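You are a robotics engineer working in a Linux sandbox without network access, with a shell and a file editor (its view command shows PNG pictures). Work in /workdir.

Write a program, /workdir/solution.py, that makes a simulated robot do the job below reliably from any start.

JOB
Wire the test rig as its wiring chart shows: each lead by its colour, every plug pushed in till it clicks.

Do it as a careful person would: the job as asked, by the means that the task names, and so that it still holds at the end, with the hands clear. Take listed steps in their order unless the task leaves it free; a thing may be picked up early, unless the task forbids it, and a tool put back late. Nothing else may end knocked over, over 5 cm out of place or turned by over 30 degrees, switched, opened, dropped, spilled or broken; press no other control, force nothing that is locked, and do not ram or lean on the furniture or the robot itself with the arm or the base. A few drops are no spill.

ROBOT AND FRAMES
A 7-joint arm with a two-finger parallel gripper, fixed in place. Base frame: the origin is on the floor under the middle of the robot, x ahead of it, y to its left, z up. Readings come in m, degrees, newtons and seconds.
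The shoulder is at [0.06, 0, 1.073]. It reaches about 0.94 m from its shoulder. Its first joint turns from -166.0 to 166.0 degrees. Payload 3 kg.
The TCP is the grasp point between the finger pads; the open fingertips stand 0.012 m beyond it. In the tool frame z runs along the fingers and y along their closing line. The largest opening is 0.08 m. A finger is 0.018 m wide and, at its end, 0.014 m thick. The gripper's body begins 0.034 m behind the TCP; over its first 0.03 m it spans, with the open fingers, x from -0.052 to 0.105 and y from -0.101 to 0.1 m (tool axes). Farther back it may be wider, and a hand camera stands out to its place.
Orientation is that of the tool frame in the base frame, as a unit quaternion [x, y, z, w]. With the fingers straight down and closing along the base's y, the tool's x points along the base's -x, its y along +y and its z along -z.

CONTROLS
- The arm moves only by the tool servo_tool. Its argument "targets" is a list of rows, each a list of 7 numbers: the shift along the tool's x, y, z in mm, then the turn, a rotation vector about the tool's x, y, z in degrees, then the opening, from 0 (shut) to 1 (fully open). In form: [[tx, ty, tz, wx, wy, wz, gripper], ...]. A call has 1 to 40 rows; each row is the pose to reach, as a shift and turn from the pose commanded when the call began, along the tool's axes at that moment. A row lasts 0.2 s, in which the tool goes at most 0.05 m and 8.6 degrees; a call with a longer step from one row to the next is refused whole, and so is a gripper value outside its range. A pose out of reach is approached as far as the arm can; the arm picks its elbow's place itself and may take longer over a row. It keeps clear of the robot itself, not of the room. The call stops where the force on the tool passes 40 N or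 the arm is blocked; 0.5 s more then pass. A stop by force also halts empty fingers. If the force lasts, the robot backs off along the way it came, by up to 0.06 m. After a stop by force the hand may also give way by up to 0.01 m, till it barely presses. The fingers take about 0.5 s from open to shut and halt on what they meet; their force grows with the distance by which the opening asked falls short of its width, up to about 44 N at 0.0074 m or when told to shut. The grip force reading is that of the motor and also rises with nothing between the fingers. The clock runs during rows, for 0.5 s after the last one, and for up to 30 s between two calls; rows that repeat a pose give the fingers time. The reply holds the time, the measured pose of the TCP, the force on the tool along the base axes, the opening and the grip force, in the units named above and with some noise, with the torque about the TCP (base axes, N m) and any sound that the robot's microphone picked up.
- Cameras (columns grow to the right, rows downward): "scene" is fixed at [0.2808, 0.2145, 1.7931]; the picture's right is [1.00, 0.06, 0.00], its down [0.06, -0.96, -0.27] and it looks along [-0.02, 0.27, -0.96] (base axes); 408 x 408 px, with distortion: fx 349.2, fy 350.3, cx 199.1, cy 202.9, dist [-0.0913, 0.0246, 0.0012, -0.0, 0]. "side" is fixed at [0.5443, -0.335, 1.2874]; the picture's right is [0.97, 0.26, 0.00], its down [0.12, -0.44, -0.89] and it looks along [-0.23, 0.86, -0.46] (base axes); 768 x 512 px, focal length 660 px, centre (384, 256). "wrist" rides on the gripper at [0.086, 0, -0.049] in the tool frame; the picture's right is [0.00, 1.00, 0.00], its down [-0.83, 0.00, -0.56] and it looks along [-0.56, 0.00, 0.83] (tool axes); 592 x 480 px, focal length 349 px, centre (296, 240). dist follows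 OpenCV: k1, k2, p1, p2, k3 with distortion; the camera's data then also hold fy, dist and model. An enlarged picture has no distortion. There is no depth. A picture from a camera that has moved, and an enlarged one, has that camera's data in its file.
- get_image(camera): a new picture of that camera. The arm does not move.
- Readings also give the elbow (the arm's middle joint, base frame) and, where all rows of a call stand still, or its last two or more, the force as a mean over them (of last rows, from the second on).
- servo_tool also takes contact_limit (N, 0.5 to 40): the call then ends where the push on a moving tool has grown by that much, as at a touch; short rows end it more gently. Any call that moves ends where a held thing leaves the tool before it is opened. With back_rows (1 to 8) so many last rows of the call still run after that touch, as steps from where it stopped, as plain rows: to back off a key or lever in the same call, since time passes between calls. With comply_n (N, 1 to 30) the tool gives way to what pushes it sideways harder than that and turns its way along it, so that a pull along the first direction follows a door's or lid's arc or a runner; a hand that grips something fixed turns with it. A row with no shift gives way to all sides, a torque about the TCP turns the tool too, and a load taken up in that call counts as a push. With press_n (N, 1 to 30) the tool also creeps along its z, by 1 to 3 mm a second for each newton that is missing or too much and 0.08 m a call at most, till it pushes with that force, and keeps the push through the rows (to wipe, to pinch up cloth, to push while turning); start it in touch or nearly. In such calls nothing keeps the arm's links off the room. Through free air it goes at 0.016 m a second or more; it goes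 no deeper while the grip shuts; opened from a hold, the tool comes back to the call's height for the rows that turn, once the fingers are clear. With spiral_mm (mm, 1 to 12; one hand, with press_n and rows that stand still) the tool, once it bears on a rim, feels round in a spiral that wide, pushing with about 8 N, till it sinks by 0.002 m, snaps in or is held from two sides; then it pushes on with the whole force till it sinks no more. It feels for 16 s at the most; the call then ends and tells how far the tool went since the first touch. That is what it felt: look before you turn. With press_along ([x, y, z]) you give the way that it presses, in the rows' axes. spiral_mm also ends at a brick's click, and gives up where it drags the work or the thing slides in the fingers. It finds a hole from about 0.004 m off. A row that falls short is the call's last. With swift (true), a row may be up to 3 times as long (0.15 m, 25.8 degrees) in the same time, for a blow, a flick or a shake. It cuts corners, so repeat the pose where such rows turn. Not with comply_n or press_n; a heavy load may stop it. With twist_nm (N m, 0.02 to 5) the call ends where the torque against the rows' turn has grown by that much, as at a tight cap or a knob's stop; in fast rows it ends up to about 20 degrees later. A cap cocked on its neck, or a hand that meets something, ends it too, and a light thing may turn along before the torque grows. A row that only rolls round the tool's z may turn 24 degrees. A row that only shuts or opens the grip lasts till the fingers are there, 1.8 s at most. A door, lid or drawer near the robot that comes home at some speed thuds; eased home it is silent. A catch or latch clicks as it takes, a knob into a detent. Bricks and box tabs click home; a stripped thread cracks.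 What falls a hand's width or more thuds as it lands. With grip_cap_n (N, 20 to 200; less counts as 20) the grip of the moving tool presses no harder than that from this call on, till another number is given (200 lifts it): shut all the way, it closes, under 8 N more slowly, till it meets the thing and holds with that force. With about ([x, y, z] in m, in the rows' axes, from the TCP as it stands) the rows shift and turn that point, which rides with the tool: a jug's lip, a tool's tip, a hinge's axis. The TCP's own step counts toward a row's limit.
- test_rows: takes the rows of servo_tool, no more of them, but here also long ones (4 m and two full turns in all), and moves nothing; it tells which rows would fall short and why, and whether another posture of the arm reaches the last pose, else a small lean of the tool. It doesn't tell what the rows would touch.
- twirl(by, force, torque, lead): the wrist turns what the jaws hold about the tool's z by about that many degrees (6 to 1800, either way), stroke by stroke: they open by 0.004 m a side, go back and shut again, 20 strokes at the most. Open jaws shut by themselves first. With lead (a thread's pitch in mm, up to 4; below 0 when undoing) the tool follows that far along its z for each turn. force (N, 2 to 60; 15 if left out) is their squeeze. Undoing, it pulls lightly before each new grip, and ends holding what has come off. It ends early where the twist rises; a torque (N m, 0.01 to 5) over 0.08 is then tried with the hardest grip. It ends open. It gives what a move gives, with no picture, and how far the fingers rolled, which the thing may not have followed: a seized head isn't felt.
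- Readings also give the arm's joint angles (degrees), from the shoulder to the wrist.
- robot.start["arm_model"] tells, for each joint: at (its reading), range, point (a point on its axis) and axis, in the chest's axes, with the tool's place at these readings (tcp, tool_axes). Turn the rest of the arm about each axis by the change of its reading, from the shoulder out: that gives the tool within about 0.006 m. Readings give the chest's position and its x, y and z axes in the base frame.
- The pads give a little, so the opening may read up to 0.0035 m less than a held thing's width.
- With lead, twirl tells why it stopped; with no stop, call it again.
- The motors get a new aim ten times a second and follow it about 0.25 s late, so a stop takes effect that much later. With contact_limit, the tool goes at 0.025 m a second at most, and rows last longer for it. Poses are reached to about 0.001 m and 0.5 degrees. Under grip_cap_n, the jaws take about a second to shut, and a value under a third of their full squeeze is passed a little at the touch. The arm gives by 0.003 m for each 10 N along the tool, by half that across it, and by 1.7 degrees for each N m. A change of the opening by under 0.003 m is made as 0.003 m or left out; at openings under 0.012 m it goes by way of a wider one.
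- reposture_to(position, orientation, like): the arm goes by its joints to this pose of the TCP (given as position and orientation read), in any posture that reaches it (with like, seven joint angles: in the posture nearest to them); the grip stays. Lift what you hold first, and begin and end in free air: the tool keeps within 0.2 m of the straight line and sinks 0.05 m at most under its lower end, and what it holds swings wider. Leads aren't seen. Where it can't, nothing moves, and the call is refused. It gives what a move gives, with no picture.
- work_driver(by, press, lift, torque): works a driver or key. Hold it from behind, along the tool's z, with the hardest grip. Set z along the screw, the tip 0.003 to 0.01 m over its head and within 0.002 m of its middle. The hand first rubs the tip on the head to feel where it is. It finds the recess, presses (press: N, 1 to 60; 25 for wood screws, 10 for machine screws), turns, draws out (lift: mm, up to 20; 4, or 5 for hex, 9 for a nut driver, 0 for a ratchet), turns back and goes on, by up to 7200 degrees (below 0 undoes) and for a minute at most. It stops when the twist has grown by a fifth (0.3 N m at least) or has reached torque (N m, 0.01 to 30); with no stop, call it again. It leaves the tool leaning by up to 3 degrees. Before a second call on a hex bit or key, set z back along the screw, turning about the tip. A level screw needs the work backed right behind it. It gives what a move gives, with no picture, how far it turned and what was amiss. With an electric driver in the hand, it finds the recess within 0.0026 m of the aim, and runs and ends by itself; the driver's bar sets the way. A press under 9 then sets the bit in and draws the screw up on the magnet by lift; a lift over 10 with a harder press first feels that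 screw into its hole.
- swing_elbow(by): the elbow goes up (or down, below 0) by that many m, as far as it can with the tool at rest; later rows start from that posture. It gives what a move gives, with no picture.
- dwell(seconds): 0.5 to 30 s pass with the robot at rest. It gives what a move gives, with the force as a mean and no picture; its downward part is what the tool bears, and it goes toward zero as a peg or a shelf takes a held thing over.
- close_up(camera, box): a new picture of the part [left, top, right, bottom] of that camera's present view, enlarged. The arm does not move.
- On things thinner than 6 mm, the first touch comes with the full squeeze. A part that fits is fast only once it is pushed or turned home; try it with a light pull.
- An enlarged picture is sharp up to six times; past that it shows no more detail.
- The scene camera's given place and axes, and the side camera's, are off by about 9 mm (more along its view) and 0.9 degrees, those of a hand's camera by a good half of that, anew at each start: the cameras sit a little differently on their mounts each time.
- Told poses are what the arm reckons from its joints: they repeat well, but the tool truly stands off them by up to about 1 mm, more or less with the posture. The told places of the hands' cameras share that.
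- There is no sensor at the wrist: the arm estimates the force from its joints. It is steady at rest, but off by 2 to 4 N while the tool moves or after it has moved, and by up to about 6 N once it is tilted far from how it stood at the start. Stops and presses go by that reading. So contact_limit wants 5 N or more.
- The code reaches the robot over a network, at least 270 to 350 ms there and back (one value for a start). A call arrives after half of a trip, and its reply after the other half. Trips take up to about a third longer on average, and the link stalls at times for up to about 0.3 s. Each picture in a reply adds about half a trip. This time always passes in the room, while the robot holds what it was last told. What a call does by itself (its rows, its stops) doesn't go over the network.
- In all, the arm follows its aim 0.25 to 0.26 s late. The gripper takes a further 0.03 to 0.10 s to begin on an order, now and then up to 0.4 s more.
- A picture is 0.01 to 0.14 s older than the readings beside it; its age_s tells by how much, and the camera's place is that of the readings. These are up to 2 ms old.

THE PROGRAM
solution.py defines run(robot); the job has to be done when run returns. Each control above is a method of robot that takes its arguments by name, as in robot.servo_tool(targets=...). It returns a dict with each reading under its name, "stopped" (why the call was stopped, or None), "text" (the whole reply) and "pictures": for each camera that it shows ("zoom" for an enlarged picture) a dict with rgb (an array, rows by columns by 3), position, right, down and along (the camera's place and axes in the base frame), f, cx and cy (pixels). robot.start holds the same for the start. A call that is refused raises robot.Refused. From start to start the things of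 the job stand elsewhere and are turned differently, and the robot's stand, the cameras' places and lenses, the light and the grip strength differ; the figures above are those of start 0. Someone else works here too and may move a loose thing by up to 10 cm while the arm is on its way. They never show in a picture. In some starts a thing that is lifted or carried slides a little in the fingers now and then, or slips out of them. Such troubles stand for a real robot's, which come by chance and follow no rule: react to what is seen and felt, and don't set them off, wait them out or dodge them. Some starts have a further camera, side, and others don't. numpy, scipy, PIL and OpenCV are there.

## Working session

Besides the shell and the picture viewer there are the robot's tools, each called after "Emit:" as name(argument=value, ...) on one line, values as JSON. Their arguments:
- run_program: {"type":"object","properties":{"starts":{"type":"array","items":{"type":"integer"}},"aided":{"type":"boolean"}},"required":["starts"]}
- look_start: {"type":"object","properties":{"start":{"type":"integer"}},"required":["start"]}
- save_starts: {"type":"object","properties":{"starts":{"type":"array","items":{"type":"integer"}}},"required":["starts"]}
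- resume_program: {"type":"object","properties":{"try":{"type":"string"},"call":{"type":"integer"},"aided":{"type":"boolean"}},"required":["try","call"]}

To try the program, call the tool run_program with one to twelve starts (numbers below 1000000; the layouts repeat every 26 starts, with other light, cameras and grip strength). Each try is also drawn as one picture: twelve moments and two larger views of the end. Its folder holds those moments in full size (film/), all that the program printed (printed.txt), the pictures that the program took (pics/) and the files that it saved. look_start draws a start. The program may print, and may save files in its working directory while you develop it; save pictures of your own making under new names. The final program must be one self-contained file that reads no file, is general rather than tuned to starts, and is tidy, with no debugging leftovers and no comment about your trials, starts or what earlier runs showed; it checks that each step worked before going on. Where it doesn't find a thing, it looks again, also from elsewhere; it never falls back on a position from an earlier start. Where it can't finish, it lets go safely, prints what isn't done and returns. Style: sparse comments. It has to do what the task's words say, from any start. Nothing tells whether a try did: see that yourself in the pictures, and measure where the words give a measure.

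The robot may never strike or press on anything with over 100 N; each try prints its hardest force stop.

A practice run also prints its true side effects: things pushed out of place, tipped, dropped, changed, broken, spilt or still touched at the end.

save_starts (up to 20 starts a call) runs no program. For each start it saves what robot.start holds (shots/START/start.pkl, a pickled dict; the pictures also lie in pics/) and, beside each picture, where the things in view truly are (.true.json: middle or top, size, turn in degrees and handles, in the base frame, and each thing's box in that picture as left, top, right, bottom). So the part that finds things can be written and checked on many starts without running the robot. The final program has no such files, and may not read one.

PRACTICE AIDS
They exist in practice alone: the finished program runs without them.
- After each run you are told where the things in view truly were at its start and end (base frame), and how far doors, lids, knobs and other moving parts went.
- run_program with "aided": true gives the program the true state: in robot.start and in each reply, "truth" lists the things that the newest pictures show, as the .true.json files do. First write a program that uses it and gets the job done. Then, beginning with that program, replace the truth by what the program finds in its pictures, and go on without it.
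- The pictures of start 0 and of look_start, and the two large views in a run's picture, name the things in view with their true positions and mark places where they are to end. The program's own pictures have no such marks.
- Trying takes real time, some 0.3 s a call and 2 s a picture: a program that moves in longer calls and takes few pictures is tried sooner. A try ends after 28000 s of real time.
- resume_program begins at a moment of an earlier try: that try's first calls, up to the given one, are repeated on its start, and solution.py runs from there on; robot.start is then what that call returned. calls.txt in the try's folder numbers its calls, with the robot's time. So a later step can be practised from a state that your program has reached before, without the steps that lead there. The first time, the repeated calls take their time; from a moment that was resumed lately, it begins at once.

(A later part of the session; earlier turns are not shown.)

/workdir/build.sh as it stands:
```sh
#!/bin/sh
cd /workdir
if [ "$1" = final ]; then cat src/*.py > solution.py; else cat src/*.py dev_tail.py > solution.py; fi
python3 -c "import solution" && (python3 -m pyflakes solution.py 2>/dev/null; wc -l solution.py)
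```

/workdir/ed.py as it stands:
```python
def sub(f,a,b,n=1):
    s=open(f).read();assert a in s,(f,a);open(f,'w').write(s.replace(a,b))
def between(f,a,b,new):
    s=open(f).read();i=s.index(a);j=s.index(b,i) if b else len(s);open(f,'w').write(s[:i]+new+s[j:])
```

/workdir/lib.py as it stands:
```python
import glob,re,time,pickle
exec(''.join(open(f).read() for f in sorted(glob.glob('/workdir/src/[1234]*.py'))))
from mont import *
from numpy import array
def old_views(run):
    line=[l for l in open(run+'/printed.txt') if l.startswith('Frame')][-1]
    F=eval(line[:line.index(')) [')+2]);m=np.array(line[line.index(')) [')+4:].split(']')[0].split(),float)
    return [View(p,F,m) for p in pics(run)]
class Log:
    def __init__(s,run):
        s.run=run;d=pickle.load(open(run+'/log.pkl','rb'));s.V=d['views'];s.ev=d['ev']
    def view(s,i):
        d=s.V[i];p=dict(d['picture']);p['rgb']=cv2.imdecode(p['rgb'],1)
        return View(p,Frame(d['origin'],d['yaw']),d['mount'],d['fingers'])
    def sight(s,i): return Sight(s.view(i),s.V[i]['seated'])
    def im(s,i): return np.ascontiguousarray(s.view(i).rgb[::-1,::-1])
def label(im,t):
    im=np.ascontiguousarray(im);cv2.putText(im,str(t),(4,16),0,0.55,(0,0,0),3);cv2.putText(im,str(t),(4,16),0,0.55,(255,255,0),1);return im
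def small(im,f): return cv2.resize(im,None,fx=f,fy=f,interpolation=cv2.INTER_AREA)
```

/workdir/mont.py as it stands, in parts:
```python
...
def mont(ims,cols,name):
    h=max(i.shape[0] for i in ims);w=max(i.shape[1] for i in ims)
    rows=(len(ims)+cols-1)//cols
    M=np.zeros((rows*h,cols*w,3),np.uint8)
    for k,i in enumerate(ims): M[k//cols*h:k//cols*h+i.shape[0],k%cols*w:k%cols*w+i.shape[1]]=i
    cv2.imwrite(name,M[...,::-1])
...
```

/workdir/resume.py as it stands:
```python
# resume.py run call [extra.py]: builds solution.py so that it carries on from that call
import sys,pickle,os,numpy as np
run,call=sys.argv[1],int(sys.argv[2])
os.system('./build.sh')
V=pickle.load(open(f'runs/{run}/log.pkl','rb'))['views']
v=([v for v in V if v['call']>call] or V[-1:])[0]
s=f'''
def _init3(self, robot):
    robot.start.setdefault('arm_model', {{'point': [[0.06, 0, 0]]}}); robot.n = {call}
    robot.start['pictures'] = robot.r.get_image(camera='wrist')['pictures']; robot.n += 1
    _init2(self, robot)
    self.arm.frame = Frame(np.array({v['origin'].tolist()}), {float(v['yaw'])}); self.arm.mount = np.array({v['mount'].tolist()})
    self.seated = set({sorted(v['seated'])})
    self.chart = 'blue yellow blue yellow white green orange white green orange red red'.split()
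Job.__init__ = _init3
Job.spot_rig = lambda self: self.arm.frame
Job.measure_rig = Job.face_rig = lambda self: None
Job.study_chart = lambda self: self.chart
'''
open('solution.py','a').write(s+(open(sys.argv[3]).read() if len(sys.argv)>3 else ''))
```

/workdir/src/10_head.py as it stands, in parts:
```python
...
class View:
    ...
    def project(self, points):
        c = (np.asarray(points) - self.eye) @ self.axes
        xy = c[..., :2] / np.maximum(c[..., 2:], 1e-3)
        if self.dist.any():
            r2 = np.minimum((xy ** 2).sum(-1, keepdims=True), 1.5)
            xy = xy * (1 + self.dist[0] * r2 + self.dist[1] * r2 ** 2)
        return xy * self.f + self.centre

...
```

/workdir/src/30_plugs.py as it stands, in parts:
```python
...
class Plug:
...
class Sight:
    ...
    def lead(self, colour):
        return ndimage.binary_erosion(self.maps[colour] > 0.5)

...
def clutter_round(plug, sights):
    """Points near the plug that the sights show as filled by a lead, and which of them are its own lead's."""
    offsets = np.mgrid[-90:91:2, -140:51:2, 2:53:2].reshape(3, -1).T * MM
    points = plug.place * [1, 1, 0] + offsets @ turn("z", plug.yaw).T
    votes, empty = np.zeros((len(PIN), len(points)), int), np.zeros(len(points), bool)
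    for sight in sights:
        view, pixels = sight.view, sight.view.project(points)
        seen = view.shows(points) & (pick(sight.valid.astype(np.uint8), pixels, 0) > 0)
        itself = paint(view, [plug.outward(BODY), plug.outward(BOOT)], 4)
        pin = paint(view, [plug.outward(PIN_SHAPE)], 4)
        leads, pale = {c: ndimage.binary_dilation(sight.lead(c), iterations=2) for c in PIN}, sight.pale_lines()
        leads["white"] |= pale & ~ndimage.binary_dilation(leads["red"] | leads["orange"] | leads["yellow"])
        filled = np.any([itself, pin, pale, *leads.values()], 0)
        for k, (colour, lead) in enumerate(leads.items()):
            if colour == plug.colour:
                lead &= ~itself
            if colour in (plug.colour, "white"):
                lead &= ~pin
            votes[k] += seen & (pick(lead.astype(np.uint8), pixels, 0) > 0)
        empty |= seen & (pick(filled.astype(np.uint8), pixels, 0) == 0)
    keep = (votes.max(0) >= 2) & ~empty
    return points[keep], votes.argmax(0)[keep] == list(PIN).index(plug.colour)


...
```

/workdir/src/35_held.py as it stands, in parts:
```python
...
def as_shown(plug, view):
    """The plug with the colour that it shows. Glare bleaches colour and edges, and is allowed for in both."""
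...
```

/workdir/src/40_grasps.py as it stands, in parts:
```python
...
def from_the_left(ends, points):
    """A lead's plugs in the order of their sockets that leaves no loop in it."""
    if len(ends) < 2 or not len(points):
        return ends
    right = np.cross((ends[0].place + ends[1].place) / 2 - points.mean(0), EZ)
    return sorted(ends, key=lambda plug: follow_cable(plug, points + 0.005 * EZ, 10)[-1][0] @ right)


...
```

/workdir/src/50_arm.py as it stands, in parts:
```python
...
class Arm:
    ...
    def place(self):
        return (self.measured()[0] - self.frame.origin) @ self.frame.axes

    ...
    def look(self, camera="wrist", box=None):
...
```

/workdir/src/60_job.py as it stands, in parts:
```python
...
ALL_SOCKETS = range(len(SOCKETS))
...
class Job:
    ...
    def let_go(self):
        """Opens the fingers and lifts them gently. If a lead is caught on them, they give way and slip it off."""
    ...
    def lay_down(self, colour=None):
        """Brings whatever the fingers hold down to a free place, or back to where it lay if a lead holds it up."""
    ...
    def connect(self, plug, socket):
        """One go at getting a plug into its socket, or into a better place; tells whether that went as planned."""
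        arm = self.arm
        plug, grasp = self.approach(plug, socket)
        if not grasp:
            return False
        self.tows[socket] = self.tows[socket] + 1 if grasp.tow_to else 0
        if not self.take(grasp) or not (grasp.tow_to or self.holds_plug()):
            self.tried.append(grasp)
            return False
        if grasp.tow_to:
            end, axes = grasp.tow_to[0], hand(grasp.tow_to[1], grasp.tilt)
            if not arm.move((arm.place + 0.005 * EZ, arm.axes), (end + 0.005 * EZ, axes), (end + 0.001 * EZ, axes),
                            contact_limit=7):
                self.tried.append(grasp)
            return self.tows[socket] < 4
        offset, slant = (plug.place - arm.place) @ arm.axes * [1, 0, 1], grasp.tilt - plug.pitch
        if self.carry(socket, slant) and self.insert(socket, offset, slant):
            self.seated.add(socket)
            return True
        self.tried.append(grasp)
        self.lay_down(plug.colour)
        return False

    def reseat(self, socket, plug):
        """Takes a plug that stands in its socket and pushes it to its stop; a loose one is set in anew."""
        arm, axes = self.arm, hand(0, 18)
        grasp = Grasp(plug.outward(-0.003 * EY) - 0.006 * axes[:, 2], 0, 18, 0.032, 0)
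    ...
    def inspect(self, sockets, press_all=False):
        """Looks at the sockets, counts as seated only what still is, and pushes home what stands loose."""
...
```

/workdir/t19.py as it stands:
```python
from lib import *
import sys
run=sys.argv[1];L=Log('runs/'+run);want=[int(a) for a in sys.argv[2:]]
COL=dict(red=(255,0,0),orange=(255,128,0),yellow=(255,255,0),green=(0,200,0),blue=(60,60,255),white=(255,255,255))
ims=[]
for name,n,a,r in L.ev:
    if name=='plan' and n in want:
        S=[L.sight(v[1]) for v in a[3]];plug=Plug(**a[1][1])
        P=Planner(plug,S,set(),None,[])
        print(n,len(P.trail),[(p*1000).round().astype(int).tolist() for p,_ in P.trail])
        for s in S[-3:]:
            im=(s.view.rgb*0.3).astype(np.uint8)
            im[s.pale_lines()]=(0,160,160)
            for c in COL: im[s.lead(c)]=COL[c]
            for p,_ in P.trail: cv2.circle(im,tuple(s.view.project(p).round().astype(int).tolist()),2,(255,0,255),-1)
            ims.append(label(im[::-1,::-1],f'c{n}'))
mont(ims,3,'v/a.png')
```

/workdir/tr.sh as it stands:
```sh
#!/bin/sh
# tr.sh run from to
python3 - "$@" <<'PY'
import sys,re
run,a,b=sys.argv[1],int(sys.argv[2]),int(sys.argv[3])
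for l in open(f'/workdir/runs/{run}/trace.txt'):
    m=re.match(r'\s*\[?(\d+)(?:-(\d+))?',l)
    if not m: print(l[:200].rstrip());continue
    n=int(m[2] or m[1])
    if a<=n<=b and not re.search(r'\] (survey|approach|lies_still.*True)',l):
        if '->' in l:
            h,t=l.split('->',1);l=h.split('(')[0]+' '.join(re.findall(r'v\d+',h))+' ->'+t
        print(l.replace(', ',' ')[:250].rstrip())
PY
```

```bash
cd /workdir && cat > t25.py <<'E'
from t23 import *
for run in sys.argv[1:]:
  L=Log('runs/'+run);out=[]
  for name,n,a,r in L.ev:
    if name=='seat_of':
        k,v=a[0],a[1][1];p=Plug(**r[1]);q=as_shown(p,L.view(v))
        if abs(q.score-p.score)>0.005 or q.colour!=p.colour or (k in L.V[v]['seated'] and p.score<0.4) or (k not in L.V[v]['seated'] and q.score>0.25): out.append(f'v{v} k{k} {"S" if k in L.V[v]["seated"] else "empty"} {p.colour} {p.score:.2f}->{q.colour} {q.score:.2f} y{p.place[1]*1000:.1f}')
  print(run,*out,sep='\n   ')
E
python3 t25.py $(cd runs; ls -d 029* 026* 022*)
```

```text
022_start227
   v87 k1 S yellow 0.54->yellow 0.80 y-14.0
   v87 k2 S blue 0.52->blue 0.72 y-13.8
   v88 k3 S yellow 0.58->yellow 0.79 y-14.0
   v88 k4 S white 0.51->white 0.52 y-13.8
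   v89 k6 S orange 0.56->orange 0.95 y-13.5
   v89 k7 S white 0.47->white 0.75 y-13.5
   v90 k9 S orange 0.51->orange 0.86 y-13.8
   v90 k10 S red 0.50->red 0.70 y-13.8
022_start228
   v82 k1 S yellow 0.51->yellow 0.61 y-14.8
   v83 k3 S yellow 0.56->yellow 0.94 y-14.0
   v83 k4 S white 0.49->white 0.68 y-13.8
   v84 k6 S orange 0.47->orange 0.81 y-13.8
   v84 k7 S white 0.47->white 0.75 y-13.5
022_start229
022_start230
   v86 k1 S yellow 0.49->yellow 0.76 y-15.2
   v86 k2 S blue 0.50->blue 0.66 y-15.0
   v87 k3 S yellow 0.51->yellow 0.57 y-15.0
   v89 k9 S orange 0.42->orange 0.54 y-14.0
022_start231
   v119 k3 S yellow 0.56->yellow 0.59 y-14.5
   v120 k6 S orange 0.45->orange 0.71 y-14.0
   v120 k7 S white 0.48->white 0.62 y-14.0
   v121 k9 S orange 0.44->orange 0.53 y-15.8
022_start232
   v89 k3 S yellow 0.58->yellow 0.59 y-15.0
   v90 k6 S orange 0.50->orange 0.84 y-14.8
   v90 k7 S white 0.45->white 0.69 y-14.5
   v91 k9 S orange 0.46->orange 0.71 y-15.2
022_start233
   v86 k1 S yellow 0.50->yellow 0.69 y-14.5
   v86 k2 S blue 0.47->blue 0.61 y-13.8
022_start235
   v86 k2 S blue 0.49->blue 0.54 y-13.8
   v87 k3 S yellow 0.55->yellow 0.58 y-14.0
   v87 k4 S white 0.46->white 0.60 y-13.8
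   v88 k6 S orange 0.50->orange 0.84 y-13.2
   v88 k7 S white 0.46->white 0.77 y-13.2
   v89 k9 S orange 0.47->orange 0.59 y-13.8
022_start236
   v99 k3 S yellow 0.57->yellow 0.95 y-14.2
   v99 k4 S white 0.50->white 0.76 y-13.8
   v100 k6 S orange 0.50->orange 0.85 y-13.8
   v100 k7 S white 0.48->white 0.78 y-14.2
   v101 k9 S orange 0.45->orange 0.53 y-14.0
022_start238
   v78 k1 S yellow 0.54->yellow 0.71 y-13.8
   v79 k3 S yellow 0.57->yellow 0.85 y-13.5
   v79 k4 S white 0.49->white 0.62 y-13.5
   v80 k6 S orange 0.52->orange 0.84 y-13.5
   v80 k7 S white 0.48->white 0.52 y-13.8
   v81 k9 S orange 0.50->orange 0.70 y-14.2
022_start244
   v91 k1 S yellow 0.50->yellow 0.78 y-14.2
   v91 k2 S blue 0.51->blue 0.59 y-13.8
   v92 k3 S yellow 0.55->yellow 0.93 y-14.0
   v92 k4 S white 0.49->white 0.81 y-14.0
   v93 k6 S orange 0.51->orange 0.82 y-13.5
   v93 k7 S white 0.48->white 0.57 y-13.8
   v94 k9 S orange 0.48->orange 0.80 y-13.5
   v94 k10 S red 0.48->red 0.58 y-13.8
022_start247
   v119 k1 S yellow 0.52->yellow 0.88 y-13.8
   v119 k2 S blue 0.51->blue 0.86 y-13.5
   v120 k3 S yellow 0.56->yellow 0.95 y-14.0
   v120 k4 S white 0.41->white 0.70 y-13.8
   v121 k6 S orange 0.50->orange 0.84 y-14.0
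   v121 k7 S white 0.43->white 0.73 y-14.0
   v122 k9 S orange 0.44->orange 0.75 y-15.0
   v122 k10 S red 0.48->red 0.72 y-14.0
026_start255
   v157 k1 S yellow 0.48->yellow 0.82 y-13.5
   v157 k2 S blue 0.51->blue 0.84 y-13.2
   v158 k3 S yellow 0.56->yellow 0.95 y-14.2
   v158 k4 S white 0.46->white 0.75 y-14.2
   v159 k6 S orange 0.48->orange 0.68 y-14.0
   v160 k9 S orange 0.44->orange 0.74 y-14.2
   v160 k10 S red 0.49->red 0.58 y-14.2
   v161 k1 S yellow 0.50->yellow 0.81 y-13.2
   v161 k2 S blue 0.50->blue 0.60 y-13.2
   v162 k3 S yellow 0.56->yellow 0.92 y-13.5
   v163 k6 S orange 0.49->orange 0.84 y-13.8
   v163 k7 S white 0.44->white 0.69 y-14.0
   v164 k9 S orange 0.45->orange 0.76 y-13.2
   v164 k10 S red 0.49->red 0.63 y-13.5
026_start257
   v87 k1 S yellow 0.51->yellow 0.87 y-14.5
   v87 k2 S blue 0.49->blue 0.83 y-14.5
   v88 k3 S yellow 0.56->yellow 0.95 y-14.5
   v88 k4 S white 0.39->white 0.66 y-14.0
   v89 k3 S yellow 0.39->yellow 0.64 y-14.0
   v89 k4 S white 0.44->white 0.67 y-14.0
   v90 k6 S orange 0.48->orange 0.82 y-14.0
   v90 k7 S white 0.43->white 0.74 y-14.0
   v91 k9 S orange 0.43->orange 0.73 y-13.8
   v91 k10 S red 0.50->red 0.78 y-13.8
   v91 k11 S red 0.52->red 0.78 y-13.8
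   v92 k1 S yellow 0.52->yellow 0.88 y-14.5
   v92 k2 S blue 0.51->blue 0.85 y-14.0
   v93 k3 S yellow 0.56->yellow 0.95 y-13.5
   v93 k4 S white 0.42->white 0.71 y-13.5
   v94 k6 S orange 0.49->orange 0.83 y-14.0
   v94 k7 S white 0.38->white 0.65 y-14.2
   v95 k6 S orange 0.35->orange 0.58 y-13.5
   v95 k7 S white 0.43->white 0.60 y-14.0
   v96 k9 S orange 0.43->orange 0.73 y-13.5
   v96 k10 S red 0.48->red 0.81 y-13.8
   v96 k11 S red 0.53->red 0.87 y-13.8
026_start271
   v87 k1 S yellow 0.50->yellow 0.65 y-14.0
   v88 k3 S yellow 0.55->yellow 0.59 y-14.2
   v89 k6 S orange 0.50->orange 0.77 y-13.8
   v89 k7 S white 0.49->white 0.60 y-13.5
   v90 k9 S orange 0.42->orange 0.70 y-14.5
   v90 k10 S red 0.46->red 0.56 y-14.0
   v91 k1 S yellow 0.50->yellow 0.59 y-13.8
   v92 k3 S yellow 0.58->yellow 0.73 y-14.0
   v92 k4 S white 0.46->white 0.48 y-13.8
   v93 k6 S orange 0.49->orange 0.82 y-13.8
   v93 k7 S white 0.48->white 0.67 y-14.0
   v94 k9 S orange 0.42->orange 0.53 y-13.8
026_start273
   v132 k1 S yellow 0.51->yellow 0.79 y-14.8
   v132 k2 S blue 0.46->blue 0.56 y-14.5
   v133 k3 S yellow 0.55->yellow 0.93 y-15.0
   v133 k4 S white 0.40->white 0.68 y-14.8
   v135 k6 S orange 0.47->orange 0.80 y-14.5
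   v135 k7 S white 0.45->white 0.69 y-14.5
   v136 k9 S orange 0.46->orange 0.70 y-14.2
   v137 k9 S orange 0.31->orange 0.31 y-14.2
   v137 k10 S red 0.39->red 0.39 y-17.2
   v138 k9 S orange 0.49->orange 0.83 y-14.5
   v138 k11 S red 0.40->red 0.46 y-15.5
   v140 k1 S yellow 0.48->yellow 0.73 y-14.0
   v140 k2 S blue 0.47->blue 0.57 y-13.5
   v141 k3 S yellow 0.54->yellow 0.91 y-14.2
   v141 k4 S white 0.40->white 0.69 y-14.5
   v142 k6 S orange 0.48->orange 0.79 y-14.2
   v142 k7 S white 0.46->white 0.63 y-14.2
   v143 k9 S orange 0.47->orange 0.78 y-14.2
026_start281
   v168 k1 S yellow 0.51->yellow 0.76 y-14.0
   v169 k3 S yellow 0.50->yellow 0.85 y-14.2
   v169 k4 S white 0.46->white 0.78 y-14.5
   v170 k6 S orange 0.44->orange 0.75 y-13.8
   v170 k7 S white 0.43->white 0.74 y-14.8
   v171 k9 S orange 0.48->orange 0.81 y-14.2
   v171 k10 S red 0.45->red 0.64 y-13.0
   v171 k11 S red 0.48->red 0.59 y-13.5
   v172 k1 S yellow 0.49->yellow 0.67 y-14.2
   v173 k3 S yellow 0.51->yellow 0.86 y-14.2
   v173 k4 S white 0.45->white 0.76 y-14.0
   v174 k6 S orange 0.45->orange 0.77 y-13.8
   v174 k7 S white 0.42->white 0.71 y-14.0
   v175 k9 S orange 0.47->orange 0.81 y-13.8
   v175 k10 S red 0.45->red 0.64 y-12.5
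   v175 k11 S red 0.49->red 0.50 y-13.2
026_start283
   v105 k1 S yellow 0.51->yellow 0.86 y-13.5
   v105 k2 S blue 0.48->blue 0.80 y-13.2
   v106 k3 S yellow 0.53->yellow 0.90 y-14.0
   v106 k4 S white 0.43->white 0.72 y-13.8
   v107 k6 S orange 0.47->orange 0.79 y-13.5
   v107 k7 S white 0.46->white 0.79 y-14.5
   v108 k9 S orange 0.45->orange 0.74 y-16.2
   v109 k1 S yellow 0.50->yellow 0.82 y-14.0
   v109 k2 S blue 0.48->blue 0.78 y-13.5
   v110 k3 S yellow 0.51->yellow 0.85 y-13.0
   v110 k4 S white 0.47->white 0.71 y-13.5
   v111 k6 S orange 0.48->orange 0.81 y-13.2
   v111 k7 S white 0.42->white 0.71 y-13.8
   v112 k9 S orange 0.45->orange 0.77 y-15.2
   v112 k10 S red 0.48->red 0.54 y-13.8
029_start262
   v109 k1 S yellow 0.50->yellow 0.84 y-14.0
   v109 k2 S blue 0.48->blue 0.79 y-13.5
   v110 k3 S yellow 0.53->yellow 0.85 y-13.8
   v110 k4 S white 0.44->white 0.56 y-13.5
029_start266
   v86 k1 S yellow 0.52->yellow 0.62 y-15.0
   v87 k3 S yellow 0.54->yellow 0.88 y-15.0
   v87 k4 S white 0.46->white 0.66 y-15.0
   v88 k6 S orange 0.48->orange 0.58 y-14.2
   v89 k9 S orange 0.47->orange 0.70 y-14.5
   v90 k1 S yellow 0.51->yellow 0.83 y-14.5
   v90 k2 S blue 0.50->blue 0.57 y-14.2
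   v91 k3 S yellow 0.53->yellow 0.75 y-14.8
   v91 k4 S white 0.47->white 0.56 y-14.5
   v92 k6 S orange 0.49->orange 0.78 y-14.2
   v93 k9 S orange 0.46->orange 0.75 y-14.5
029_start269
   v98 k0 S blue 0.45->blue 0.74 y-13.2
   v98 k1 S yellow 0.46->yellow 0.79 y-14.0
   v98 k2 S blue 0.48->blue 0.82 y-13.2
   v99 k3 S yellow 0.49->yellow 0.84 y-13.8
   v99 k4 S white 0.27->white 0.46 y-14.5
   v99 k5 S green 0.50->green 0.83 y-13.8
   v100 k3 S yellow 0.37->yellow 0.63 y-14.0
   v100 k4 S white 0.37->white 0.63 y-14.5
   v101 k3 S yellow 0.53->yellow 0.90 y-13.8
   v101 k4 S white 0.30->white 0.50 y-14.0
   v101 k5 S green 0.48->green 0.75 y-13.2
   v102 k6 S yellow 0.42->yellow 0.71 y-13.8
   v102 k7 S white 0.24->white 0.41 y-14.8
   v102 k8 S green 0.48->green 0.80 y-14.0
   v103 k6 S yellow 0.33->yellow 0.57 y-13.0
   v103 k7 S white 0.28->white 0.47 y-14.2
   v104 k6 S yellow 0.51->yellow 0.87 y-13.5
   v104 k7 S white 0.28->white 0.48 y-14.0
   v104 k8 S green 0.44->green 0.65 y-13.5
   v105 k9 S yellow 0.42->yellow 0.71 y-13.5
   v105 k10 S red 0.46->red 0.79 y-13.5
   v105 k11 S red 0.48->red 0.82 y-13.2
   v106 k0 S blue 0.48->blue 0.82 y-13.8
   v106 k1 S yellow 0.47->yellow 0.79 y-14.0
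   v106 k2 S blue 0.49->blue 0.83 y-13.5
   v107 k3 S yellow 0.48->yellow 0.82 y-13.8
   v107 k4 S white 0.27->white 0.45 y-14.8
   v107 k5 S green 0.51->green 0.84 y-13.8
   v108 k3 S yellow 0.36->yellow 0.61 y-14.2
   v108 k4 S white 0.38->white 0.65 y-14.5
   v109 k3 S yellow 0.53->yellow 0.91 y-13.5
   v109 k4 S white 0.29->white 0.49 y-14.0
   v109 k5 S green 0.47->green 0.69 y-13.0
   v110 k6 S yellow 0.44->yellow 0.75 y-13.8
   v110 k7 empty white 0.25->white 0.43 y-14.8
   v110 k8 S green 0.48->green 0.81 y-13.8
   v111 k9 S yellow 0.42->yellow 0.72 y-13.8
   v111 k10 S red 0.47->red 0.79 y-14.0
   v111 k11 S red 0.48->red 0.81 y-13.8
   v121 k7 empty white 0.25->white 0.42 y-14.5
   v131 k7 empty white 0.25->white 0.42 y-14.8
   v141 k7 empty white 0.25->white 0.43 y-13.8
   v151 k7 empty white 0.27->white 0.47 y-14.0
   v161 k7 empty white 0.24->white 0.42 y-14.2
   v171 k7 empty white 0.26->white 0.45 y-14.0
   v181 k7 empty white 0.25->white 0.43 y-14.0
   v191 k7 empty white 0.26->white 0.45 y-14.5
   v201 k7 empty white 0.28->white 0.47 y-14.0
   v211 k7 empty white 0.24->white 0.41 y-14.0
   v221 k7 empty white 0.25->white 0.43 y-14.5
   v231 k7 empty white 0.27->white 0.46 y-14.2
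   v240 k7 empty white 0.27->white 0.47 y-14.5
   v250 k7 empty white 0.23->white 0.40 y-14.2
029_start270
   v100 k1 S yellow 0.54->yellow 0.93 y-14.0
   v100 k2 S blue 0.52->blue 0.64 y-13.0
   v101 k3 S yellow 0.55->yellow 0.94 y-13.2
   v101 k4 S white 0.50->white 0.85 y-13.5
   v103 k9 S orange 0.48->orange 0.80 y-14.2
   v103 k10 S red 0.49->red 0.72 y-13.8
   v104 k1 S yellow 0.52->yellow 0.83 y-13.5
   v106 k6 S orange 0.51->orange 0.87 y-13.5
   v106 k7 S white 0.49->white 0.83 y-13.8
   v107 k9 S orange 0.48->orange 0.82 y-13.8
   v107 k10 S red 0.47->red 0.75 y-13.5
029_start297
   v91 k2 S blue 0.53->blue 0.59 y-14.5
   v92 k3 S yellow 0.60->yellow 0.91 y-14.2
   v92 k4 S white 0.52->white 0.67 y-14.2
   v94 k9 S orange 0.51->orange 0.67 y-14.2
   v95 k1 S yellow 0.53->yellow 0.69 y-14.2
   v95 k2 S blue 0.53->blue 0.67 y-14.0
   v97 k6 S orange 0.54->orange 0.68 y-13.5
   v98 k9 S orange 0.52->orange 0.71 y-14.2
029_start299
   v123 k1 S yellow 0.52->yellow 0.83 y-14.2
   v124 k3 S yellow 0.57->yellow 0.92 y-13.8
   v124 k4 S white 0.49->white 0.67 y-13.2
   v125 k6 S orange 0.51->orange 0.87 y-12.2
   v125 k7 S orange 0.46->orange 0.69 y-13.8
   v126 k9 S orange 0.49->orange 0.68 y-13.8
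   v141 k1 S yellow 0.54->yellow 0.92 y-13.8
   v141 k2 S blue 0.50->blue 0.78 y-14.2
   v142 k3 S yellow 0.58->yellow 0.98 y-13.8
   v142 k4 S white 0.47->white 0.78 y-13.8
   v143 k6 S orange 0.54->orange 0.91 y-12.5
   v143 k7 S orange 0.48->orange 0.65 y-14.8
   v144 k9 S orange 0.49->orange 0.81 y-13.5
   v146 k3 S yellow 0.57->yellow 0.95 y-13.5
   v146 k4 S white 0.49->white 0.66 y-13.5
   v147 k6 S orange 0.51->orange 0.80 y-12.8
   v147 k7 S white 0.50->white 0.58 y-14.5
   v148 k9 S orange 0.51->orange 0.79 y-13.0
029_start307
   v194 k1 S yellow 0.50->yellow 0.86 y-13.2
   v194 k2 S blue 0.50->blue 0.81 y-13.2
   v195 k3 S yellow 0.57->yellow 0.97 y-14.0
   v195 k4 S white 0.42->white 0.71 y-14.2
   v196 k6 S white 0.17->white 0.17 y-17.7
   v196 k7 S white 0.46->white 0.76 y-14.5
   v197 k6 S white 0.21->white 0.21 y-14.0
   v198 k6 S white 0.21->white 0.21 y-20.0
   v198 k7 S white 0.43->white 0.73 y-14.2
   v199 k9 S orange 0.42->orange 0.71 y-15.5
   v199 k10 S red 0.49->red 0.59 y-14.2
029_start309
   v86 k1 S yellow 0.52->yellow 0.79 y-14.5
   v86 k2 S blue 0.51->blue 0.63 y-14.8
   v87 k3 S yellow 0.57->yellow 0.72 y-14.5
   v88 k6 S orange 0.51->orange 0.87 y-13.8
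   v88 k7 S white 0.46->white 0.78 y-14.2
   v89 k9 S orange 0.47->orange 0.80 y-14.0
   v89 k10 S red 0.50->red 0.71 y-14.0
   v90 k1 S yellow 0.50->yellow 0.83 y-14.2
   v90 k2 S blue 0.51->blue 0.81 y-14.2
029_start325
   v86 k1 S yellow 0.53->yellow 0.85 y-14.5
   v87 k3 S yellow 0.56->yellow 0.95 y-14.2
   v87 k4 S white 0.49->white 0.74 y-14.0
   v88 k6 S orange 0.52->orange 0.74 y-14.0
   v89 k9 S orange 0.49->orange 0.72 y-14.0
   v90 k1 S yellow 0.53->yellow 0.89 y-14.8
   v90 k2 S blue 0.50->blue 0.61 y-15.0
   v91 k3 S yellow 0.56->yellow 0.94 y-14.8
   v91 k4 S white 0.49->white 0.80 y-14.0
   v92 k6 S orange 0.48->orange 0.80 y-13.8
   v92 k7 S white 0.48->white 0.64 y-14.0
   v93 k9 S orange 0.48->orange 0.73 y-13.8
029_start333
   v144 k3 S yellow 0.53->yellow 0.87 y-14.5
   v144 k4 S white 0.48->white 0.65 y-14.2
   v147 k1 S yellow 0.54->yellow 0.62 y-13.8
   v147 k2 S blue 0.50->blue 0.62 y-13.5
   v148 k3 S yellow 0.54->yellow 0.91 y-14.5
   v148 k4 S white 0.44->white 0.69 y-14.5
   v149 k6 S orange 0.50->orange 0.85 y-13.5
   v149 k7 S white 0.46->white 0.57 y-14.0
   v150 k9 S orange 0.47->orange 0.79 y-14.2
   v150 k10 S red 0.49->red 0.55 y-14.0
```

```bash
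cd /workdir && python3 t23.py 026_start281 336 336; python3 t23.py 026_start281 481 481; python3 t23.py 026_start281 604 604;  python3 t19.py 026_start281 336 481 604 | cut -c1-150
```

```text
336 [460, -231, 7] -79 trail 18 [325, -262, 5] dir [462, -230, 15] y-79 c5.7 tow [431, -236, 13] y98 c0.7 -> [431, -222] y150
481 [368, -166, 9] 26 trail 19 [471, -218, 4] dir [369, -168, 15] y26 c1.0 tow [383, -194, 18] y30 c0.5 -> [324, -227] y4
604 [122, -225, 8] -73 trail 21 [-18, -204, 6] dir [124, -224, 14] y-73 c5.9 tow [92, -233, 13] y102 c0.6 -> [48, -222] y150
336 18 [[437, -235, 8], [430, -236, 7], [423, -238, 6], [416, -240, 6], [410, -243, 5], [404, -246, 4], [398, -250, 4], [391, -253, 4], [385, -256, 4]
481 19 [[379, -188, 12], [383, -194, 12], [386, -201, 13], [388, -207, 12], [390, -214, 10], [392, -220, 8], [396, -225, 6], [402, -229, 5], [407, -23
604 21 [[99, -232, 9], [92, -233, 7], [85, -236, 7], [79, -239, 7], [74, -243, 5], [68, -247, 5], [62, -251, 5], [56, -252, 5], [50, -252, 5], [44, -2
```

View /workdir/v/a.png

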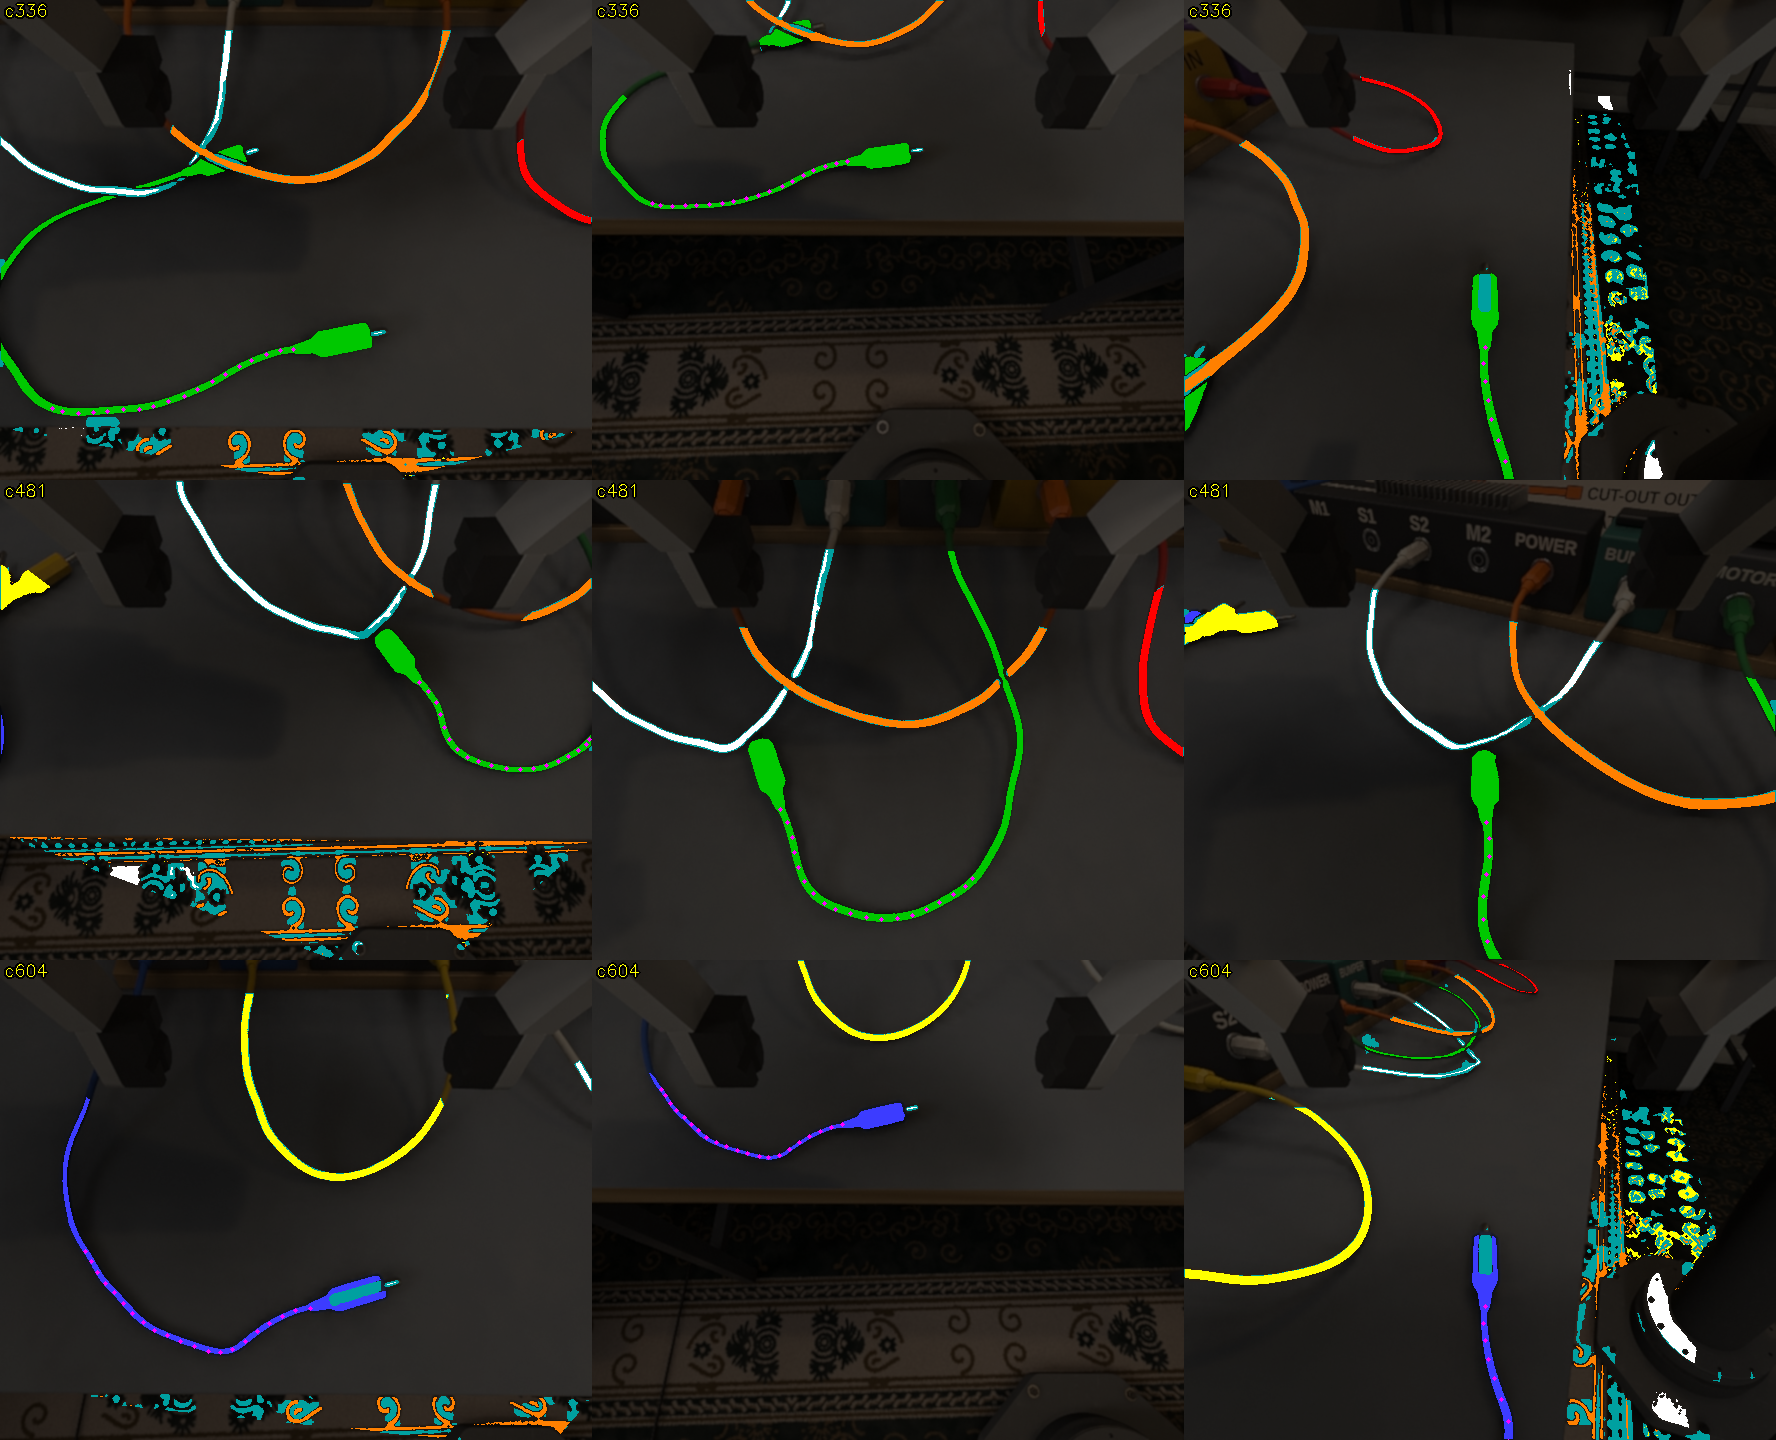

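```bash
cd /workdir && python3 - <<'E'
from ed import *
sub('src/30_plugs.py','''pale & ~ndimage.binary_dilation(leads["red"] | leads["orange"] | leads["yellow"])''','''pale & ~itself & ~ndimage.binary_dilation(leads["red"] | leads["orange"] | leads["yellow"])''')
sub('src/60_job.py','''            else:
                self.lay_down(plug.colour)
        self.let_go()
''','''            else:
                self.lay_down(plug.colour)
        elif arm.opening == 0:
            self.seated.discard(socket)
        self.let_go()
''')
E
for c in 336 481 604; do python3 t23.py 026_start281 $c $c; done
cat > t26.py <<'E'
from t23 import *
# from_the_left on logged surveys
ims=[]
for run in sys.argv[1:]:
  L=Log('runs/'+run);done=set()
  for i,(name,n,a,r) in enumerate(L.ev):
    if name=='survey':
        plugs=[Plug(**p[1]) for p in r]
        nxt=[e for e in L.ev[i:] if e[0]=='next_plug'][0]
        if not nxt[3][0]: continue
        col=nxt[3][0][1]['colour'];ends=[p for p in plugs if p.colour==col]
        if len(ends)<2: continue
        n1=[e[1] for e in L.ev[i:] if e[0]=='connect'][0]
        vs=[j for j,v in enumerate(L.V) if n<v['call']<=n1]
        S=[L.sight(j) for j in vs];pts=np.concatenate([s.places[s.lead(col)][::3] for s in S])
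        o=from_the_left(ends,pts)
        if o[0].place[0]>o[1].place[0]:
            print(run,n,col,[(p.place*1000).round().tolist() for p in o])
            j=max(range(len(S)),key=lambda j:S[j].lead(col).sum());im=S[j].view.rgb.copy()
            cv2.circle(im,tuple(S[j].view.project(o[0].place).round().astype(int).tolist()),16,(255,0,255),2)
            ims.append(label(im[::-1,::-1],f'{run} {n} {col}'))
mont(ims,3,'v/a.png')
E
python3 t26.py $(cd runs; ls -d 029* 026* 022*)
```

```text
336 [460, -231, 7] -79 trail 18 [325, -262, 5] dir [457, -231, 15] y-79 c0.1 tow [461, -230, 13] y101 c0.3 -> [461, -195] y150
481 [368, -166, 9] 26 trail 19 [471, -218, 4] dir [369, -168, 15] y26 c0.0 tow [379, -188, 17] y26 c0.3 -> [383, -219] y0
604 [122, -225, 8] -73 trail 21 [-18, -204, 6] dir [118, -226, 15] y-73 c0.1 tow [122, -225, 13] y107 c0.3 -> [167, -195] y150
022_start229 223 yellow [[121.0, -69.0, 7.0], [82.0, -62.0, 7.0]]
022_start229 244 yellow [[119.0, -103.0, 7.0], [89.0, -110.0, 7.0]]
022_start229 264 yellow [[120.0, -88.0, 7.0], [73.0, -64.0, 7.0]]
022_start238 196 white [[242.0, -98.0, 7.0], [226.0, -66.0, 7.0]]
022_start247 128 orange [[524.0, -37.0, 7.0], [518.0, -67.0, 7.0]]
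022_start247 156 orange [[515.0, -216.0, 7.0], [488.0, -189.0, 7.0]]
022_start247 175 orange [[541.0, -195.0, 7.0], [514.0, -176.0, 7.0]]
022_start247 189 orange [[542.0, -194.0, 7.0], [513.0, -176.0, 7.0]]
026_start255 230 yellow [[120.0, -68.0, 7.0], [85.0, -60.0, 7.0]]
026_start255 258 yellow [[121.0, -101.0, 7.0], [91.0, -113.0, 7.0]]
026_start255 286 yellow [[123.0, -78.0, 7.0], [98.0, -56.0, 7.0]]
026_start273 129 orange [[520.0, -35.0, 7.0], [518.0, -60.0, 7.0]]
026_start273 152 orange [[578.0, -135.0, 7.0], [563.0, -127.0, 7.0]]
026_start273 179 orange [[576.0, -107.0, 7.0], [564.0, -86.0, 6.0]]
026_start281 243 yellow [[121.0, -69.0, 7.0], [82.0, -62.0, 7.0]]
026_start281 293 yellow [[120.0, -68.0, 7.0], [80.0, -61.0, 7.0]]
026_start281 497 yellow [[147.0, -106.0, 7.0], [117.0, -122.0, 7.0]]
029_start299 129 orange [[525.0, -35.0, 7.0], [519.0, -66.0, 7.0]]
029_start299 154 orange [[569.0, -147.0, 7.0], [552.0, -136.0, 7.0]]
029_start299 320 orange [[507.0, -171.0, 7.0], [426.0, -224.0, 7.0]]
029_start307 224 yellow [[120.0, -69.0, 7.0], [85.0, -61.0, 7.0]]
029_start333 205 yellow [[120.0, -69.0, 7.0], [82.0, -63.0, 7.0]]
029_start333 226 yellow [[121.0, -103.0, 7.0], [90.0, -111.0, 7.0]]
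```

```bash
cd /workdir && python3 - <<'E'
import cv2,numpy as np
im=cv2.imread('v/a.png');print(im.shape)
T=[im[r*480:(r+1)*480,c*592:(c+1)*592] for r in range(im.shape[0]//480) for c in range(3)]
sel=[0,1,3,4,5,12,16,18,19]
out=[]
for i in sel:
    t=T[i][60:400,90:510].copy(); t[:20,:300]=T[i][:20,:300]; out.append(t)
cv2.imwrite('v/b.png',np.vstack([np.hstack(out[k:k+3]) for k in (0,3,6)]))
E
```

```text
(3840, 1776, 3)
```

View /workdir/v/b.png

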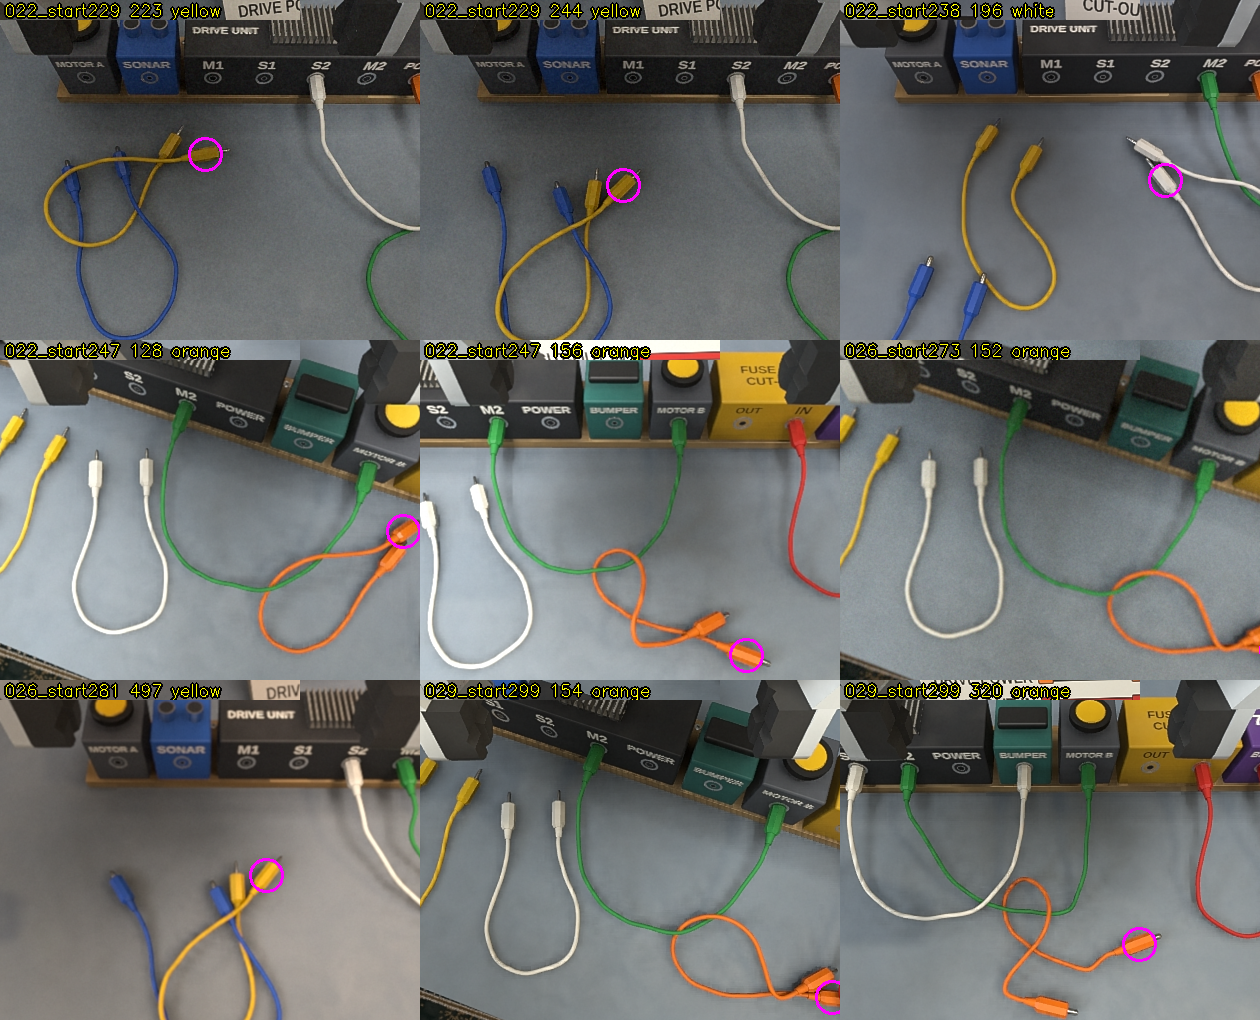

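```bash
cd /workdir && ./tr.sh 029_start299 478 520
```

```text
[478-478] place_plug v114 v115 -> <orange [354.3 -143.8 9.8] yaw -90.7 pitch 9.9 s 0.78>
[478-478] plan v114 v115 -> <G [356.0 -144.3 16.4] yaw -71 tilt 12 open 26  cost 7.02>
   479 t1106 approach [355.8 -144.4 110.0] F [0.1 0.6 -0.6] w 79.9
[480-480] plan v114 v115 v116 -> <G [356.0 -144.1 16.2] yaw -71 tilt 12 open 26  cost 9.44>
   481 t1109 take [344.6 -148.3 74.4] F [0.9 1.3 0.6] w 26.4
   482 t1110 take [351.0 -145.9 45.8] F [1.0 2.3 0.1] w 26.4
   483 t1112 take [353.0 -145.4 31.9] F [-0.1 2.0 1.2] w 26.4
   484 t1114 take [355.0 -144.1 19.6] F [0.8 1.7 2.6] w 26.4
   485 t1116 take [355.7 -143.9 17.2] F [0.7 1.0 4.4] w 26.4
   486 t1118 take [355.4 -143.1 17.4] F [0.7 3.6 3.7] w 12.2
[480-486] take  -> True
   487 t1120 carry [335.0 -151.3 19.5] F [1.9 0.8 -0.2] w 12.2
   488 t1126 carry [336.5 -64.4 58.6] F [1.0 0.5 1.0] w 12.2
[486-488] carry  -> True
[489-489] fit_held v117 -> <orange [336.1 -66.3 50.0] yaw 0.5 pitch -4.9 s 0.62>
[489-489] ring_shift v117 -> ([-0.6 0.0 0.5] 0.6233502)
   490 t1131 insert [335.7 -27.5 50.5] F [1.8 -1.4 -0.2] w 12.2
   491 t1134 insert [335.7 -19.1 51.4] F [0.7 -6.5 3.0] w 12.2
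   492 t1136 press [335.8 -17.7 51.6] F [1.5 -11.5 4.0] w 12.2
   493 t1138 press [335.8 -16.2 51.5] F [1.5 -17.2 4.7] w 12.2
   494 t1140 press [335.6 -12.2 51.3] F [3.4 -21.6 5.6] w 12.2 snap
   495 t1142 press [335.6 -12.2 51.3] F [3.4 -24.5 6.3] w 12.2
[491-495] push_home  -> True
[488-495] insert  -> True
[474-495] connect  -> True
   496 t1144 let_go [334.9 -12.8 51.1] F [0.1 -3.4 0.1] w 21.8
   497 t1149 let_go [335.2 -21.5 151.4] F [-0.1 0.2 -4.3] w 22.1  stopped in row 4: the force on the tool changed by
   498 t1151 nudge [337.0 -30.4 151.6] F [-0.0 1.5 -4.3] w 22.1
   499 t1155 go_back [346.4 -89.9 150.2] F [-1.3 3.5 -5.6] w 22.8  stopped in row 7: the force on the tool changed by
[497-499] go_back  -> None
   500 t1156 let_go [344.2 -90.7 154.8] F [-4.1 4.6 -7.1] w 20.5  stopped in row 1: the force on the tool changed by
   501 t1158 nudge [346.8 -99.2 153.5] F [-6.4 7.6 -10.2] w 21.5
   502 t1160 go_back [346.5 -113.3 148.9] F [-7.0 6.4 -10.0] w 21.5  stopped in row 4: the force on the tool changed by
[500-502] go_back  -> None
   503 t1161 let_go [342.9 -112.9 149.6] F [-4.0 7.7 -8.6] w 17.8  stopped in row 1: the force on the tool changed by
   504 t1163 nudge [345.2 -120.8 147.1] F [-10.2 12.8 -15.0] w 19.1
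   505 t1165 go_back [343.7 -127.6 142.8] F [-7.1 9.4 -11.5] w 18.5  stopped in row 3: the force on the tool changed by
[503-505] go_back  -> None
   506 t1166 let_go [344.9 -128.0 145.9] F [-4.8 6.2 -7.9] w 31.7  stopped in row 1: the force on the tool changed by
   507 t1168 nudge [348.7 -135.5 143.7] F [-8.7 13.7 -15.4] w 33.3
   508 t1170 go_back [348.2 -139.1 139.2] F [-7.2 11.2 -11.5] w 31.7  stopped in row 3: the force on the tool changed by
[506-508] go_back  -> None
   509 t1171 let_go [345.0 -136.7 137.0] F [-7.0 12.4 -11.8] w 18.2  stopped in row 1: the force on the tool changed by
   510 t1173 nudge [349.9 -141.3 135.2] F [-15.5 18.5 -16.8] w 19.8
   511 t1174 go_back [351.7 -142.0 134.6] F [-19.0 20.5 -19.0] w 20.1
[509-511] go_back  -> None
   512 t1176 look_at [319.9 -143.2 151.9] F [14.5 11.0 -15.2] w 79.9  stopped in row 4: the force on the tool passed its
   514 t1178 look_at [319.2 -139.0 152.7] F [14.8 9.1 -14.5] w 79.9  stopped in row 3: the force on the tool passed its
   516 t1180 look_at [312.9 -140.1 148.5] F [15.5 10.5 -13.3] w 79.9  stopped in row 2: the force on the tool passed its
   518 t1182 look_at [312.4 -136.5 156.0] F [9.2 5.4 -7.6] w 79.9  stopped in row 3: the force on the tool passed its
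   520 t1184 look_at [298.0 -134.5 153.4] F [11.4 7.4 -8.7] w 79.9  stopped in row 3: the force on the tool passed its
```

```bash
cd /workdir && cat > x_hook.py <<'E'

def _wire(self):
    self.arm.opening = 0
    self.let_go()
    self.arm.look()
    self.arm.look('scene')
    self.inspect(ALL_SOCKETS)
Job.wire = _wire
E
python3 resume.py 029_start299 495 x_hook.py
```

```text
1550 solution.py
```

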